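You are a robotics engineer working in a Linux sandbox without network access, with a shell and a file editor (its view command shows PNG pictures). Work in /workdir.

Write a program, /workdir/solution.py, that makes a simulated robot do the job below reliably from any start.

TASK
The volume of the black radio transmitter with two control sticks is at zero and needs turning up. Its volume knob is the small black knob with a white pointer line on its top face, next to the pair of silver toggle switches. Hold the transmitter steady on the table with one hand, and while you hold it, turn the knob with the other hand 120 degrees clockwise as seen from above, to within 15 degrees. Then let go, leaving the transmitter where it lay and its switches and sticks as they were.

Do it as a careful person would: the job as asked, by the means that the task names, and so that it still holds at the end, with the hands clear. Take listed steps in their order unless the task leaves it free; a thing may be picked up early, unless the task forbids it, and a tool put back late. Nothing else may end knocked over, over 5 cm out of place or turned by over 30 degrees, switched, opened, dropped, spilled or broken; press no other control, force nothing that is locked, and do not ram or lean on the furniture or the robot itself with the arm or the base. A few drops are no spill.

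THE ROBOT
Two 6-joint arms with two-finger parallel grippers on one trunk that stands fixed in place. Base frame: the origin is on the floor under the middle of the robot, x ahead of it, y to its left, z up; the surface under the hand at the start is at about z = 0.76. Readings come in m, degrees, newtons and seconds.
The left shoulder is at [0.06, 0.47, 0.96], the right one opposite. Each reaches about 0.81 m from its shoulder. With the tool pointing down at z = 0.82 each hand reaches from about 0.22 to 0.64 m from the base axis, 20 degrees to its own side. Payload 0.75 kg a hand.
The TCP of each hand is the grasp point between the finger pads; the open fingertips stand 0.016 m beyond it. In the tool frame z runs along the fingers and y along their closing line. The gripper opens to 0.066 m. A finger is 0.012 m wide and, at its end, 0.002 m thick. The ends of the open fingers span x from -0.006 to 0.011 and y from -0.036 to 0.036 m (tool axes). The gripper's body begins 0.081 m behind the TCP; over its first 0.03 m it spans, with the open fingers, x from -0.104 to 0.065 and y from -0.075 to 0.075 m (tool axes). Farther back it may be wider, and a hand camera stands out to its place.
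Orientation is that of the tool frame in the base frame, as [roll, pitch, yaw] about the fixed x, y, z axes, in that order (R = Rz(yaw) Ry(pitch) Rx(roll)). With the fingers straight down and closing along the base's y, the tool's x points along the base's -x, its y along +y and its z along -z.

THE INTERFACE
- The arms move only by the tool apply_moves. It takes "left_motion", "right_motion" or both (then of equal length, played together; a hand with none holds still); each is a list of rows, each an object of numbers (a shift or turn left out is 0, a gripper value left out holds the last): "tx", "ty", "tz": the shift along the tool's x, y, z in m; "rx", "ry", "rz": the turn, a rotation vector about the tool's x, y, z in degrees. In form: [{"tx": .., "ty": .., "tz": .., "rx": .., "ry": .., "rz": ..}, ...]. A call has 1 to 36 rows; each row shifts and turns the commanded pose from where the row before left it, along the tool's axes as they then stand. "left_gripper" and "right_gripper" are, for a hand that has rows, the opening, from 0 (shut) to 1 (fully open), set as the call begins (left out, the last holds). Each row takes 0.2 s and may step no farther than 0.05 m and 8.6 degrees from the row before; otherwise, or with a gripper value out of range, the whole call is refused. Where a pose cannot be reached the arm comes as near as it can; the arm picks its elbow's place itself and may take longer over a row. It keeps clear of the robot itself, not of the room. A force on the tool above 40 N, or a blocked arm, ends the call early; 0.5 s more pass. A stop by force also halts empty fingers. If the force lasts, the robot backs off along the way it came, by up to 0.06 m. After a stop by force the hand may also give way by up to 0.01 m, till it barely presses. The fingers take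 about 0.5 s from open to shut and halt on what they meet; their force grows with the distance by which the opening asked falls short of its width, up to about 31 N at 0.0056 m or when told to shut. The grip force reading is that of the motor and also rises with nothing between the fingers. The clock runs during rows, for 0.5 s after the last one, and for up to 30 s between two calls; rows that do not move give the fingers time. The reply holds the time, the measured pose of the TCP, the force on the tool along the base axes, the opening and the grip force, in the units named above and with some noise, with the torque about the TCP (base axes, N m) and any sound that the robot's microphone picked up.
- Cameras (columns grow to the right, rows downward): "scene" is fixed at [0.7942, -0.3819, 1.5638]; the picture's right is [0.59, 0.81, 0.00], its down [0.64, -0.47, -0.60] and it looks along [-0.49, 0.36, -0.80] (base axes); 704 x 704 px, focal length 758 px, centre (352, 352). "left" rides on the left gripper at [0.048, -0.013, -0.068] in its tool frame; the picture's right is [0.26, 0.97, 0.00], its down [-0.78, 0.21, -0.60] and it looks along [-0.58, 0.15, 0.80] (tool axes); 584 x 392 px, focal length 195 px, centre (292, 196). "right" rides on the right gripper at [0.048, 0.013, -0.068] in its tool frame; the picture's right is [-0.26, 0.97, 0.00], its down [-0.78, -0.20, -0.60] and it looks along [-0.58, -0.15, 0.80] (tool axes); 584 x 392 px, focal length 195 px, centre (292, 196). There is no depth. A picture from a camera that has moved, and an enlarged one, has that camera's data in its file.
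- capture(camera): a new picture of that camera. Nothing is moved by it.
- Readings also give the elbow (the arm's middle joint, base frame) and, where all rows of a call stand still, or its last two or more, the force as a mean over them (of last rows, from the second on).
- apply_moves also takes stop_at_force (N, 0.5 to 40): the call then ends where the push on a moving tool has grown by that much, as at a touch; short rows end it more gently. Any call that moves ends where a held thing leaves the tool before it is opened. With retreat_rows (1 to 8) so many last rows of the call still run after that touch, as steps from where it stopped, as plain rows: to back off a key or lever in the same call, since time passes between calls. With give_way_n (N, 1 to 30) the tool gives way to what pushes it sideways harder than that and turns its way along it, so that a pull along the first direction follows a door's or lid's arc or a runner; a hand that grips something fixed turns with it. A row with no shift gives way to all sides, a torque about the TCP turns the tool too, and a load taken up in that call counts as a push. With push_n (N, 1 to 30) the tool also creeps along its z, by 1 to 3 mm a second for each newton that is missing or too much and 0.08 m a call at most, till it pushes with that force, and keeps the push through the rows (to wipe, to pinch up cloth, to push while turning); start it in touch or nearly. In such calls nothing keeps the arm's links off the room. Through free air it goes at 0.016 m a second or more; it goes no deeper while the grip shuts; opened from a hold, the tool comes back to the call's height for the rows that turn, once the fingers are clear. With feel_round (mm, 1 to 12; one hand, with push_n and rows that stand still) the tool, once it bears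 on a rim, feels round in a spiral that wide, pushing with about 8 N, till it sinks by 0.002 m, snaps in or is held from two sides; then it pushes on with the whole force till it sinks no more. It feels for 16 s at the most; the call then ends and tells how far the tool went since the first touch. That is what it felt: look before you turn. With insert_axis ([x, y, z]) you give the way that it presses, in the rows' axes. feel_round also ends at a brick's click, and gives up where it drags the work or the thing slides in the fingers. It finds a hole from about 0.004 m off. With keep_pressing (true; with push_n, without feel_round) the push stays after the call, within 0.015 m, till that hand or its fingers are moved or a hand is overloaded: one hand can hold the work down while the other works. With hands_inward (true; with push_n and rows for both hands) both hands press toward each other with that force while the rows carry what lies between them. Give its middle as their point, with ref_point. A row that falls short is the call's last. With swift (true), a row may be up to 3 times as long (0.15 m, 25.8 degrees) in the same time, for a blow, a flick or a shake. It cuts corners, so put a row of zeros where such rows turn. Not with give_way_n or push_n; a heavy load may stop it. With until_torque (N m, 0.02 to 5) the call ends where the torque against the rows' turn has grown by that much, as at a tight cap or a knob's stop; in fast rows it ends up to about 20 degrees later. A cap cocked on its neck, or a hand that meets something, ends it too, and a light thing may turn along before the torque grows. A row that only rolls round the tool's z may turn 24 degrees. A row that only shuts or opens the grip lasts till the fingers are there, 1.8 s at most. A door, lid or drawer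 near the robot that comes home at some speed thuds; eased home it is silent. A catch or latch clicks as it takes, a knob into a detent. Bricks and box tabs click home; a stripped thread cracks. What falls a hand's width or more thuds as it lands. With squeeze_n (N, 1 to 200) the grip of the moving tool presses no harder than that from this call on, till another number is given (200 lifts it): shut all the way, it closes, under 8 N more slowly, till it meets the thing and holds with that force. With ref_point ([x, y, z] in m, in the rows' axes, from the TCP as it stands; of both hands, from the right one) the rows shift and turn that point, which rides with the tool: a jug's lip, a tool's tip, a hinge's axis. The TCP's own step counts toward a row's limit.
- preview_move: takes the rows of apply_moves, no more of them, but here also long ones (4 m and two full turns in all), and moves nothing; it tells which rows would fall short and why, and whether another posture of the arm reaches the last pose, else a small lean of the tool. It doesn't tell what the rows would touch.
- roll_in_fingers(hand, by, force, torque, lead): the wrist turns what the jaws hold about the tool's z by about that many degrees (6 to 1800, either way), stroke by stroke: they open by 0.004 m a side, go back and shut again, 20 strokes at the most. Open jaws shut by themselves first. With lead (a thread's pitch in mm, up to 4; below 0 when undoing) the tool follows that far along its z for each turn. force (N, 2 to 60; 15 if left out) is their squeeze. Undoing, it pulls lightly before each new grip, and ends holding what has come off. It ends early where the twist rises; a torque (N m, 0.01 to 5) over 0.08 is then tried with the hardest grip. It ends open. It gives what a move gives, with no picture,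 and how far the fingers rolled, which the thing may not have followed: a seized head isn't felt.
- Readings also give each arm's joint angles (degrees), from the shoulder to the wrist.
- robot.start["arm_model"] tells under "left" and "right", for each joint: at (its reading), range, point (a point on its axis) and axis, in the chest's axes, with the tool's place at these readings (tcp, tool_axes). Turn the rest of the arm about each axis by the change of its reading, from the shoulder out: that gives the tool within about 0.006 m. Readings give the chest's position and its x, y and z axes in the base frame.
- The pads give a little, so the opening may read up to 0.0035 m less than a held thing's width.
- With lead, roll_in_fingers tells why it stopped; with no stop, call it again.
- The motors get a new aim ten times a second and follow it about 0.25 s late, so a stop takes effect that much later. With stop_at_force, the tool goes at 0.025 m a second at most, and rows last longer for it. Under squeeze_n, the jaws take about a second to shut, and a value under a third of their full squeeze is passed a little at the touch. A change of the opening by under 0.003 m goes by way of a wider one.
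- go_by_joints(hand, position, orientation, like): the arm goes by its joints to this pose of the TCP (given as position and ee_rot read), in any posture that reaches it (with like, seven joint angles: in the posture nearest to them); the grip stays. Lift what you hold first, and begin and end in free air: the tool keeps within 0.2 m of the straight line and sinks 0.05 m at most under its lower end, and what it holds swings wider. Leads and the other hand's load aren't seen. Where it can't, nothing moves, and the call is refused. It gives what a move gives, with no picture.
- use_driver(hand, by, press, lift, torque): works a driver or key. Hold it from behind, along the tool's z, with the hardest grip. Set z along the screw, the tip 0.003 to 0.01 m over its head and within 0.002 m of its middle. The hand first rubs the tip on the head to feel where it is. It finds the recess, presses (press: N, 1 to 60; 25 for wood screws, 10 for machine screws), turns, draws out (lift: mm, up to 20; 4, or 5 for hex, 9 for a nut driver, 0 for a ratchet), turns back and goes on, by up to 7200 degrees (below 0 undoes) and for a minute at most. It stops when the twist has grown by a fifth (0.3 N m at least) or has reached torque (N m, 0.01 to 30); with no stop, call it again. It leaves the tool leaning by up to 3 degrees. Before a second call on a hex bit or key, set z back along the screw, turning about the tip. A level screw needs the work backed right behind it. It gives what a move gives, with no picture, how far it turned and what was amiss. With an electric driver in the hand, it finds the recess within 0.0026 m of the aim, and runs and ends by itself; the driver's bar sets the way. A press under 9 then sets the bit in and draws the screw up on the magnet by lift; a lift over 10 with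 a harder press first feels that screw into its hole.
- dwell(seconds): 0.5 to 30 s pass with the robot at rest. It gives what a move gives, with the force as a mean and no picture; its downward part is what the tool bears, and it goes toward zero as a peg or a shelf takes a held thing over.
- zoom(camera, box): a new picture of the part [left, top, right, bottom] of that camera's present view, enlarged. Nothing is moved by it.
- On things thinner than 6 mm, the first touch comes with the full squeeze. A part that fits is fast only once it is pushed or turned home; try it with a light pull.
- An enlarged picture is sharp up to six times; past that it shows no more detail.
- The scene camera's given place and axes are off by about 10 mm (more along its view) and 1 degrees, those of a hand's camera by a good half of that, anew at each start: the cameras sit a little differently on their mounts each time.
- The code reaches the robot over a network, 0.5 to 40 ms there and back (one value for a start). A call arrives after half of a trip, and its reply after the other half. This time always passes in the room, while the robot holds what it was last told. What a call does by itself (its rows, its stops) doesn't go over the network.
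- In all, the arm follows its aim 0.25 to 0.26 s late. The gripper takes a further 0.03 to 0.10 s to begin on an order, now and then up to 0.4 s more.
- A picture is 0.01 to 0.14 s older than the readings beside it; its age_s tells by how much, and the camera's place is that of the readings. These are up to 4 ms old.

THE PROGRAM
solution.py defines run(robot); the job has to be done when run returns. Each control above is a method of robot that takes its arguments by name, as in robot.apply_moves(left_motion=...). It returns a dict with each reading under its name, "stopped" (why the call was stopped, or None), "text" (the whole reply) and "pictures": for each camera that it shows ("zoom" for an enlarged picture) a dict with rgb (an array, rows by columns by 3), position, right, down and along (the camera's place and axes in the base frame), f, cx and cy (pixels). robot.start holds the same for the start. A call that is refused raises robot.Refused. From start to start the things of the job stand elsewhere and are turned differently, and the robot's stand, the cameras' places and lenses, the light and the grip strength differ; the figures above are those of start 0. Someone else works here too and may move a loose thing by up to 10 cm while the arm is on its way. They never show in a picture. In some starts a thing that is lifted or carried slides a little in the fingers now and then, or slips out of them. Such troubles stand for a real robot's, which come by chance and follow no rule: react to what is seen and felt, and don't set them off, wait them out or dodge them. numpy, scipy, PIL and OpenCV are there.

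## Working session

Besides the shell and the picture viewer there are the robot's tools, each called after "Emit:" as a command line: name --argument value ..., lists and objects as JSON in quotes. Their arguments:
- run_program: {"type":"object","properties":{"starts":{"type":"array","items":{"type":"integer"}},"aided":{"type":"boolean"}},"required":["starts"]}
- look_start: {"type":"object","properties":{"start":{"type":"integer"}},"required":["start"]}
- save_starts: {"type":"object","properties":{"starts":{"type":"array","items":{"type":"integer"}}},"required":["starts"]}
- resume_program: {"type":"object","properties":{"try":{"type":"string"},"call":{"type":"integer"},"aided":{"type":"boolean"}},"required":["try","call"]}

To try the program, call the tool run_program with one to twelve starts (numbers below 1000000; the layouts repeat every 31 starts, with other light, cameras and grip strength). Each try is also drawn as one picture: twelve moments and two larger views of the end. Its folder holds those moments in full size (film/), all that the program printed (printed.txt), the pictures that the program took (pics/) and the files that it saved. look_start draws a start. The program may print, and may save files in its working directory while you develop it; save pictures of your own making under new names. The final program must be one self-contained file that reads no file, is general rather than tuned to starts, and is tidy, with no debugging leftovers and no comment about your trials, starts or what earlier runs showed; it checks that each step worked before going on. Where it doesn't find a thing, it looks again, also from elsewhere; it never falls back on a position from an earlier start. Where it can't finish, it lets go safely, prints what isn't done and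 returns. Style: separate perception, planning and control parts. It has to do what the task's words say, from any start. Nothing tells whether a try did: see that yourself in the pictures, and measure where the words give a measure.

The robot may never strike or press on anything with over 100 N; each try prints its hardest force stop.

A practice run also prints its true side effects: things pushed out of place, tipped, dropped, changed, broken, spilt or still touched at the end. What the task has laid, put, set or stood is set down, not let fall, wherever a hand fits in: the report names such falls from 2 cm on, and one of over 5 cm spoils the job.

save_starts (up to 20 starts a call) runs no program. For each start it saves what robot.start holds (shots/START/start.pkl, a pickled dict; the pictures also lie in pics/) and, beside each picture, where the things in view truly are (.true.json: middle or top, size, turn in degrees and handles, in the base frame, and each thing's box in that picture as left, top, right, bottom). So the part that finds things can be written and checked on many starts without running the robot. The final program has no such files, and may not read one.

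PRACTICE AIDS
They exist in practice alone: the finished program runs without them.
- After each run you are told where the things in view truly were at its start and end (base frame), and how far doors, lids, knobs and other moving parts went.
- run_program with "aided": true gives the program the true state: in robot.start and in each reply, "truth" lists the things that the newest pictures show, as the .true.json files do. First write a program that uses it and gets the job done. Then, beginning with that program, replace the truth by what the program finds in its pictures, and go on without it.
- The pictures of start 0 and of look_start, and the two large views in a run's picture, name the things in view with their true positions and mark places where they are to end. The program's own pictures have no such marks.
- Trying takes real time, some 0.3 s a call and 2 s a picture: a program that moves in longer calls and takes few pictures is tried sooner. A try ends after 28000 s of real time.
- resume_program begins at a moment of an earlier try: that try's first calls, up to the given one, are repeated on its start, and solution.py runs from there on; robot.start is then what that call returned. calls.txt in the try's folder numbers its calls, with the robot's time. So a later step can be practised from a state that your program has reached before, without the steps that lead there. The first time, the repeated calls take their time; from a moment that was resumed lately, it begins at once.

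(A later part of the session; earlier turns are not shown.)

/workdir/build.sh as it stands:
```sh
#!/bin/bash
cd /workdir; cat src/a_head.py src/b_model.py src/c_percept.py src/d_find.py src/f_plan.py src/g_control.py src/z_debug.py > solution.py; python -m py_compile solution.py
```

```bash
cd /workdir && cat src/g_control.py src/z_debug.py; cat dbg.sh margins.py
```

```text
# --------------------------------------------------------------------------
# Control
# --------------------------------------------------------------------------

TURN = 120.0
TURN_TOLERANCE = 4.0
ATTEMPTS = 5
KNOB_SQUEEZE, HANDLE_SQUEEZE = 14.0, 18.0       # newtons
PINCH_BEARING, PRESS_BEARING = 5.0, 20.0        # the holding hand aims this far below where it rests
JOINT_SAG = np.array([0.0, 1.5, 0.45, 0.0, 0.0, 0.0])           # a joint rests this far past its aim,
JOINT_FRICTION = np.array([0.1, 1.2, 0.35, 0.12, 0.2, 0.25])    # give or take this much
JOINT_GRAIN = np.array([0.04, 0.05, 0.08, 0.15, 0.15, 0.4])     # less than this is not worth a move
LEARNING = 0.2
TABLE_AREA = ((200, 750), (-350, 400))
MOST_ROWS = 36


class HeldUp(Trouble):
    """A move ended early."""


def row_between(start, end):
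    step = inv(start) @ end
    return dict(zip(("tx", "ty", "tz", "rx", "ry", "rz"), map(float, np.r_[step[:3, 3] / 1000, rotvec_of(step)])))


class Link:
    """The robot and its newest readings."""

    def __init__(self, robot):
        self.robot, self.start, self.readings = robot, robot.start, robot.start
        self.unsure = {"left", "right"}         # the hands whose commanded pose is not known

    def act(self, control, **arguments):
        try:
            self.readings = getattr(self.robot, control)(**arguments)
        except self.robot.Refused as refusal:
            raise Trouble(f"the robot refused a move ({refusal})") from None
        if self.readings["stopped"] or "out of reach" in self.readings["text"]:
            self.unsure = {"left", "right"}
            DBG("HELD UP", self.readings["stopped"], [l for l in self.readings["text"].splitlines() if "reach" in l or "joint" in l])
            raise HeldUp(f"a move was held up ({self.readings['stopped'] or 'out of reach'})")

    def view(self, camera):
        return View(self.robot.capture(camera=camera)["pictures"][camera])

    def close_view(self, camera, pixels):
        """The part of a camera's picture round these pixels, enlarged."""
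        size = View(self.start["pictures"][camera]).size
        low, high = (np.clip(end, 0, size) for end in (pixels.min(axis=0), pixels.max(axis=0)))
        half = size / 2 * np.clip(((high - low) / size).max(), 1 / 6, 0.98)
        centre = np.clip((low + high) / 2, half + 1, size - half - 1)
        box = [round(float(edge)) for edge in np.r_[centre - half, centre + half]]
        return View(self.robot.zoom(camera=camera, box=box)["pictures"]["zoom"])


class Hand:
    """Moves one arm and its fingers, making up for the sag and the friction in its joints."""

    def __init__(self, link, name):
        self.link, self.name, self.arm = link, name, Arm(link.start, name)
        self.site = Site(self.arm)
        self.aim = None
        self.sag, self.friction = JOINT_SAG, JOINT_FRICTION
        self.way_back = []

    def reading(self, key):
        return self.link.readings[f"{self.name}_{key}"]

    @property
    def joints(self):
        """The joint angles, with their rounding undone by the tool's position."""
        rounded = np.array(self.reading("joint angles"))[REAL_JOINTS]
        tool, points, axes = self.arm.chain(rounded)
        slopes = np.radians(np.cross(axes, tool[:3, 3] - points))
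        error = 1000 * np.array(self.reading("position")) - tool[:3, 3]
        return rounded + slopes @ np.linalg.solve(slopes.T @ slopes + 10 * np.eye(3), error)

    @property
    def pose(self):
        return self.arm.pose(self.joints)

    @property
    def gap(self):
        return 1000 * self.reading("finger_gap")

    def send(self, rows, **options):
        for at in range(0, len(rows), MOST_ROWS):
            self.link.act("apply_moves", **{f"{self.name}_motion": rows[at:at + MOST_ROWS]}, **options)

    def aim_anew(self, joints):
        """A move by the robot's own joint control, after which the commanded pose is known."""
        pose = self.arm.pose(joints)
        angles = Rotation.from_matrix(pose[:3, :3]).as_euler("xyz", degrees=True)
        self.link.act("go_by_joints", hand=self.name, position=(pose[:3, 3] / 1000).tolist(),
                      orientation=angles.tolist(), like=np.insert(joints, ELBOW, 0).tolist())
        self.aim = joints
        self.link.unsure.discard(self.name)

    def known_aim(self):
        if self.name in self.link.unsure:
            self.aim_anew(self.joints - self.sag)
        return self.aim

    def aim_through(self, aims):
        poses = [self.arm.pose(joints) for joints in (self.known_aim(), *aims)]
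        self.send([row_between(a, b) for a, b in zip(poses, poses[1:])])
        self.aim = aims[-1]

    def follow(self, path, learn):
        """Go through these postures, one a row.  Each joint's aim leads it by its friction until it is there."""
        start = self.joints
        moving = abs(path[-1] - start) > JOINT_GRAIN
        directions = np.sign(np.diff([start, *path], axis=0)) * moving
        leads = directions * self.friction - self.sag
        self.aim_through([start + leads[0], *(path + leads), path[-1] + leads[-1], path[-1] - self.sag])
        miss = np.clip((self.joints - path[-1]) * moving, -JOINT_FRICTION, JOINT_FRICTION)
        DBG(self.name, "moved", path[-1] - start, "miss", self.joints - path[-1], "sag", self.sag[1:3], "fr", self.friction[1:3],
            "err", self.pose[:3, 3] - self.arm.pose(path[-1])[:3, 3], "F", self.reading("force"), "t", self.link.readings["time"])
        if learn:
            self.sag = self.sag + LEARNING * miss
            self.friction = np.maximum(self.friction - LEARNING * directions[-1] * miss, 0.3 * JOINT_FRICTION)

    def pursue(self, path_from_here, learn):
        """Follow a path.  Friction alone can set off the robot's force stop, so it is taken up again once."""
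        try:
            self.follow(path_from_here(), learn)
        except HeldUp:
            self.follow(path_from_here(), learn=False)

    def travel(self, joints):
        """A long move through free air."""
        self.pursue(lambda: self.arm.sweep(self.joints, joints), learn=True)

    def glide(self, pose, learn=True):
        """A short straight move."""
        self.pursue(lambda: self.arm.line(self.joints, pose), learn)

    def settle(self, pose, level, upright):
        """Glide to a pose, to within these distances along the table and above it."""
        for _ in range(5):
            self.glide(pose)
            error = self.pose[:3, 3] - pose[:3, 3]
            if np.hypot(*error[:2]) < level and abs(error[2]) < upright:
                break

    def roll(self, degrees):
        """Turn the hand about its own axis, clockwise as seen from its wrist."""
        _, _, axes = self.arm.chain(self.joints)
        change = np.eye(6)[ROLL] * degrees * np.sign(axes[ROLL] @ self.pose[:3, 2])
        self.aim_through(self.known_aim() + np.outer(np.linspace(0, 1, int(abs(degrees) / 8.4) + 2)[1:], change))

    def open(self, gap):
        self.send([{}] * 3, **{f"{self.name}_gripper": gap / FULL_GAP})
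        if abs(self.gap - gap) > 1:
            self.send([{}] * 4)
        if abs(self.gap - gap) > 2.5:
            raise Trouble(f"the {self.name} hand's fingers did not go to their opening")

    def shut(self, newtons):
        self.send([{}] * 5, **{f"{self.name}_gripper": 0.0}, squeeze_n=newtons)
        for _ in range(4):
            before = self.gap
            self.send([{}])
            DBG("shut", before, self.gap, self.reading("grasp_force"))
            if abs(self.gap - before) < 0.3:
                break


class Eye:
    """A hand's camera.  It keeps that hand's site up to date."""

    def __init__(self, hand):
        self.hand, self.link, self.name, self.site = hand, hand.link, hand.name, hand.site
        self.wide = View(self.link.start["pictures"][self.name])
        self.stated_mount = inv(self.wide.pose) @ hand.pose
        self.mount = None               # the tool's true pose before the camera
        self.backdrop = None

    def camera(self):
        return self.site.true_pose(self.hand.pose) @ inv(self.mount)

    def calibrate(self):
        """Find the fingers in the picture.  Pictures add up, so that they stand out of any dark backdrop."""
        spread = finger_edges(FULL_GAP).points[:, None] + grid(*[(-8, 8)] * 3)
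        view = self.link.close_view(self.name, self.wide.pixels(self.stated_mount, spread.reshape(-1, 3)))
        view.shade = self.backdrop = view.shade if self.backdrop is None else np.maximum(view.shade, self.backdrop)
        self.mount = fit_fingers(view, self.stated_mount, self.hand.gap)

    def masked(self, view, others):
        for side in (-1, 1):
            view.hide_hull(self.mount, finger_hull(side, self.hand.gap))
        view.hide_balls(inv(self.camera()), others)
        return view

    def look(self, others, fit, about, leeway):
        """Look for the transmitter near its last place.  Gives the view and its pose before the camera, or None."""
        expected = inv(self.camera()) @ self.site.face
        spread = about[:, None] + grid(*[(-leeway, leeway)] * 2, [0])
        view = self.masked(self.link.close_view(self.name, self.wide.pixels(expected, spread.reshape(-1, 3))), others)
        seen = fit(view, expected, leeway)
        if seen is None:
            return None
        normal = (self.hand.pose @ inv(self.mount) @ seen)[:3, 2]
        self.site.droop = leaning(-normal, angle_between(normal, Z))[:3, :3]
        DBG(self.name, "face", (self.camera() @ seen)[:3, 3], round(heading((self.camera() @ seen)[:3, 0]), 1), "change", (self.camera() @ seen - self.site.face)[:3, 3],
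            "droop", rotvec_of(self.site.droop), "tool", (inv(seen) @ self.mount)[:3, 3])
        self.site.face = self.camera() @ seen
        return view, seen

    def search(self, others, area):
        """Look for the transmitter anywhere in an area of the table; if need be, as if the hand were tilted."""
        view, known = self.masked(self.link.view(self.name), others), self.site.droop
        for tilt in [(0, 0), *ring((0, 0), 7, 6)[[0, 3, 1, 4, 2, 5]]]:
            self.site.droop = turn((*tilt, 0))[:3, :3] @ known
            for self.site.face in face_candidates(view, self.camera(), area, TABLE_HEIGHT + FACE_HEIGHT, count=2):
                if self.look(others, fit_tilted_face, FACE_EDGES.points, leeway=12):
                    return True
        self.site.droop = known
        return False


def spot_from_scene(link):
    """Roughly where the scene camera sees the transmitter, or None."""
    view = link.view("scene")
    for candidate in face_candidates(view, view.pose, TABLE_AREA, TABLE_HEIGHT + FACE_HEIGHT, count=3):
        if fit_face(view, inv(view.pose) @ candidate, leeway=9) is not None:
            return candidate[:3, 3]
    return None


class Job:
    """The steps of the job, in their order."""

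    def __init__(self, robot):
        self.link = Link(robot)
        self.hands = {name: Hand(self.link, name) for name in ("left", "right")}
        self.eyes = {name: Eye(hand) for name, hand in self.hands.items()}
        self.plan = None
        self.failures = []              # the grips that were tried and have not worked
        self.zeros = []                 # the pointer's heading, as read before the first stroke
        self.strokes = 0
        self.turned = 0.0
        self.done = False

    def other_arm(self, name):
        other = self.hands["left" if name == "right" else "right"]
        return other.site.body(other.joints, round(other.gap))

    def survey(self):
        """Bring both hands to their lookouts and find the transmitter with each one's camera."""
        for eye in self.eyes.values():
            if eye.mount is None:
                eye.hand.open(FULL_GAP)
                eye.calibrate()
        spot = spot_from_scene(self.link)
        area = TABLE_AREA if spot is None else [(at - 140, at + 140) for at in spot[:2]]
        target = np.array([450, 50, TABLE_HEIGHT + FACE_HEIGHT]) if spot is None else spot
        for hand in sorted(self.hands.values(), key=lambda hand: abs(hand.pose[1, 3] - target[1])):
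            self.go_to_lookout(hand, target, 0)
        for name, eye in self.eyes.items():
            for swing in (0, 35, -35, 70):
                if swing:
                    self.go_to_lookout(eye.hand, target, swing)
                if eye.mount is None:
                    eye.calibrate()
                if eye.mount is not None and eye.search(self.other_arm(name), area):
                    break
                area = TABLE_AREA if eye.mount is not None else area
            else:
                raise Trouble(f"the {name} hand's camera does not find the transmitter")

    @staticmethod
    def go_to_lookout(hand, target, swing):
        joints = hand.arm.posture(lookout(hand.arm, target, swing))
        if joints is None:
            raise Trouble(f"the {hand.name} hand cannot reach its lookout")
        hand.aim_anew(joints)

    def make_plan(self):
        postures = {name: hand.joints for name, hand in self.hands.items()}
        self.plan = plan_job([hand.site for hand in self.hands.values()], postures, self.failures)
        DBG("PLAN", self.plan.turner, "lean", lean_of(self.plan.stroke.grip), heading(self.plan.stroke.grip[:3, 0]), self.plan.stroke.route[-1],
            "hold", self.plan.hold.grip[:3, 3], lean_of(self.plan.hold.grip), self.plan.hold.width, self.plan.hold_route[-1])

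    def look(self, name, fits, about, leeway):
        for fit in fits:
            sighting = self.eyes[name].look(self.other_arm(name), fit, about, leeway)
            if sighting:
                return sighting
        raise Trouble(f"the {name} hand's camera does not see the transmitter where it was")

    def take_hold(self):
        """Bring the holding hand down on the transmitter, looking on the way whether it still lies there."""
        name, hold = self.plan.holder, self.plan.hold
        hand = self.hands[name]
        whole = np.vstack([FACE_EDGES.points, *(handle[:, :3] for handle in HANDLES)])
        self.failures.append(hold.grip)
        hand.open(max(hold.gap, KNOB_GAP))
        hand.way_back.append(hand.joints)
        hand.travel(self.plan.hold_route[0])
        self.look(name, (fit_face, fit_tilted_face, fit_outline), whole, leeway=27)
        hand.way_back.append(hand.joints)
        for back in (STANDOFF, STANDOFF / 2):
            hand.glide(hand.arm.within_reach(hand.site.reading_at(short_of(hold, back)), bend=30))
            self.look(name, (fit_outline,), whole, leeway=9)
        if hold.width:
            hand.settle(hand.site.reading_at(hold.grip), level=2, upright=3)
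            hand.shut(HANDLE_SQUEEZE)
        else:
            hand.open(0)
            hand.settle(hand.site.reading_at(shift(Z * 9) @ hold.grip), level=2, upright=3)
        self.bear_down()
        self.failures.pop()

    def bear_down(self):
        """Lower the holding hand's aim until it rests firmly on the transmitter."""
        hand, hold = self.hands[self.plan.holder], self.plan.hold
        for depth in (PINCH_BEARING,) if hold.width else (0.6 * PRESS_BEARING, PRESS_BEARING, PRESS_BEARING):
            if self.holder_in_place():
                hand.glide(hand.arm.lowered(hand.joints, depth), learn=False)
                DBG("pic", self.link.view(hand.name).size)
            if self.is_held():
                return
        raise Trouble("the holding hand gets no firm hold of the transmitter")

    def holder_in_place(self):
        hand, hold = self.hands[self.plan.holder], self.plan.hold
        astray = hand.pose[:3, 3] - hand.site.reading_at(hold.grip)[:3, 3]
        DBG("in place?", hand.gap, astray)
        return abs(hand.gap - hold.width) < 9 and np.hypot(*astray[:2]) < 18 and astray[2] > -12

    def is_held(self):
        hand = self.hands[self.plan.holder]
        above_aim = hand.pose[2, 3] - hand.arm.pose(hand.aim + hand.sag)[2, 3]
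        DBG("held?", above_aim, hand.reading("force"))
        return self.holder_in_place() and (self.plan.hold.width > 0 or above_aim > 0.65 * PRESS_BEARING)

    def look_at_knob(self):
        """The fingertips' place in the transmitter's frame, or None if the pointer cannot be read."""
        name = self.plan.turner
        view, seen = self.look(name, (fit_face,), KNOB_TOP + grid((-28, 60), (-45, 12), [-8]), leeway=4.5)
        pointer = read_pointer(view, seen)
        if pointer is None:
            return None
        if not self.strokes:
            self.zeros.append(pointer)
        self.turned = np.median(wrap(np.array(self.zeros) - pointer - TURN)) + TURN
        DBG("POINTER", pointer, self.turned)
        return apply(inv(seen) @ self.eyes[name].mount, Z * TIP_Z)

    def line_up(self, grip, level, upright):
        """Steer the turning hand by its camera until it is within these distances of a pose."""
        hand = self.hands[self.plan.turner]
        for _ in range(6):
            tips = self.look_at_knob()
            error = np.full(3, np.inf) if tips is None else tips - apply(grip, Z * TIP_Z)
            DBG("line up", error)
            if np.hypot(*error[:2]) < level and abs(error[2]) < upright:
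                return
            hand.settle(hand.site.reading_at(grip), 0.7 * level, 0.7 * upright)
        raise Trouble("the turning hand does not line up with the knob")

    def reach_knob(self):
        hand, stroke = self.hands[self.plan.turner], self.plan.stroke
        self.failures.append(stroke.grip)
        hand.open(KNOB_GAP)
        hand.way_back.append(hand.joints)
        hand.travel(stroke.route[0])
        self.look(hand.name, (fit_face, fit_tilted_face), FACE_EDGES.points, leeway=33)
        hand.way_back.append(hand.joints)
        for back, level, upright in ((HOVER, 3, 5), (10, 1.5, 3.5), (0, 1.3, 2.2)):
            hand.glide(hand.site.reading_at(stroke.grip @ shift(-Z * back)))
            self.line_up(stroke.grip @ shift(-Z * back), level, upright)

    def turn_knob(self):
        """Turn stroke by stroke, then lift the hand off the knob and read the pointer once more."""
        hand, stroke = self.hands[self.plan.turner], self.plan.stroke
        for _ in range(10):
            left_over = TURN - self.turned
            if abs(left_over) < TURN_TOLERANCE:
                break
            roll = np.clip(left_over / np.ceil(abs(left_over) / STROKE_SPAN - 0.1), -STROKE_SPAN, STROKE_SPAN)
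            first = stroke.grip @ turn(-Z * roll / 2)
            hand.roll(rotvec_of(inv(hand.pose) @ hand.site.reading_at(first))[2])
            self.line_up(first, level=1.4, upright=2.5 - 3 * abs(first[2, 1]))
            if not self.is_held():
                self.bear_down()
            self.strokes += 1
            hand.shut(KNOB_SQUEEZE)
            if not 5 < hand.gap < 13:
                raise Trouble("the knob is not between the fingers")
            hand.roll(roll)
            self.turned += roll
            hand.open(KNOB_GAP)
            self.look_at_knob()
        hand.glide(hand.pose @ shift(-Z * HOVER), learn=False)
        if self.look_at_knob() is None:
            raise Trouble("the knob's pointer cannot be read")
        if abs(TURN - self.turned) > 2 * TURN_TOLERANCE:
            raise Trouble("the knob does not follow the fingers")
        self.done = True

    def withdraw(self, name, gap, step):
        """Ease a hand off, open it, draw it back by a step in its own frame and take it out the way it came."""
        hand = self.hands[name]
        if len(hand.way_back) > 1:
            hand.glide(hand.pose, learn=False)
            hand.open(gap)
            with suppress(Trouble):
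                hand.glide(hand.pose @ step, learn=False)
        while hand.way_back:
            hand.travel(hand.way_back.pop())

    def let_go(self):
        if self.plan:
            hold = self.plan.hold
            self.withdraw(self.plan.turner, KNOB_GAP, shift(-Z * HOVER))
            self.withdraw(self.plan.holder, hold.gap, inv(hold.grip) @ short_of(hold, 50))

    def attempt(self):
        """Let go of whatever is still held, and go through the job from its beginning."""
        self.let_go()
        if not self.done:
            self.survey()
            self.make_plan()
            self.take_hold()
            self.reach_knob()
            self.turn_knob()
            self.let_go()


def run(robot):
    job = Job(robot)
    for _ in range(ATTEMPTS):
        try:
            job.attempt()
            print(f"Done: the knob is turned {job.turned:.0f} degrees clockwise and the hands are clear.")
            return
        except Trouble as trouble:
            DBG("TROUBLE", trouble)
            print(f"Breaking off: {trouble}.")
    try:
        job.let_go()
    except Trouble as trouble:
        print(f"Not done: the hands are not clear of the transmitter, as {trouble}.")
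    if not job.done:
        print(f"Not done: the knob is turned about {job.turned:.0f} of {TURN:.0f} degrees.")




_N = [0]
def DBG(*args, view=None, pose=None, edges=None, fit=None, image=None):
    np.set_printoptions(precision=2, suppress=True, linewidth=250)
    _N[0] += 1
    if view is not None:
        im = (255 * (view.rgb / 255.) ** .6).astype(np.uint8)
        im[view.usable == 0] //= np.array([1, 2, 2], np.uint8)
        im = cv2.resize(im, None, fx=2, fy=2)
        for p, m, v in zip(view.pixels(pose, edges.points), fit.matched, fit.visible):
            if v: cv2.circle(im, tuple(np.int32(np.round(2 * p + .5))), 2, (0, 255, 0) if m else (255, 0, 0), -1)
        cv2.imwrite(f"d{_N[0]:03d}_{args[0]}.jpg", im[..., ::-1])
    if image is not None:
        cv2.imwrite(f"d{_N[0]:03d}_{args[0]}.jpg", cv2.normalize(image, None, 0, 255, cv2.NORM_MINMAX)[::-1].astype(np.uint8))
    with open("debug.txt", "a") as f:
        print(_N[0], *args, file=f)
#!/bin/bash
# dbg.sh rundir [full]
f=$(ls -d /workdir/runs/$1 /workdir/runs/$1_* 2>/dev/null | head -1)/debug.txt
if [ "$2" = full ]; then sed 's/  */ /g; s/\[ /[/g; s/ \]/]/g' $f | cut -c1-220
else sed 's/  */ /g; s/\[ /[/g; s/ \]/]/g; s/moved.*err/err/; s/ F \[.*\] t/ t/; s/droop.*tool/tool/' $f | grep -v -e ' pointer' -e ' shut' | cut -c1-200; fi
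import sys,re,glob,numpy as np
for d in sorted(glob.glob('runs/%s_*'%sys.argv[1])):
    L=[l.split(None,1)[1].strip() for l in open(d+'/debug.txt') if len(l.split())>1]
    fits=[tuple(map(float,l.split()[1:3])) for l in L if l.startswith('fit ')]
    fing=[int(l.split()[1]) for l in L if l.startswith('fingers ')]
    rid=[float(l.split()[-1]) for l in L if l.startswith('ridge')]
    held=[round(float(l.split()[1])) for l in L if l.startswith('held?')]
    lu=''; n=0; ns=[]
    for l in L:
        if l.startswith('line up'): n+=1
        if l.startswith('held?') and n: ns.append(n); n=0
    r=sorted((round(a/max(b,1),2),int(a)) for a,b in fits)
    print(d[5:],'fits',r[:3],'minN',int(min(a for a,b in fits)),'fing',fing,'ridge',round(min(rid),2) if rid else None,'held',held,'lineups',ns,[l[:90] for l in L if 'TROUBLE' in l or 'HELD UP' in l])
```

```bash
cd /workdir && ./build.sh && grep -n "nudge" solution.py; wc -l solution.py
```

```text
1241 solution.py
```

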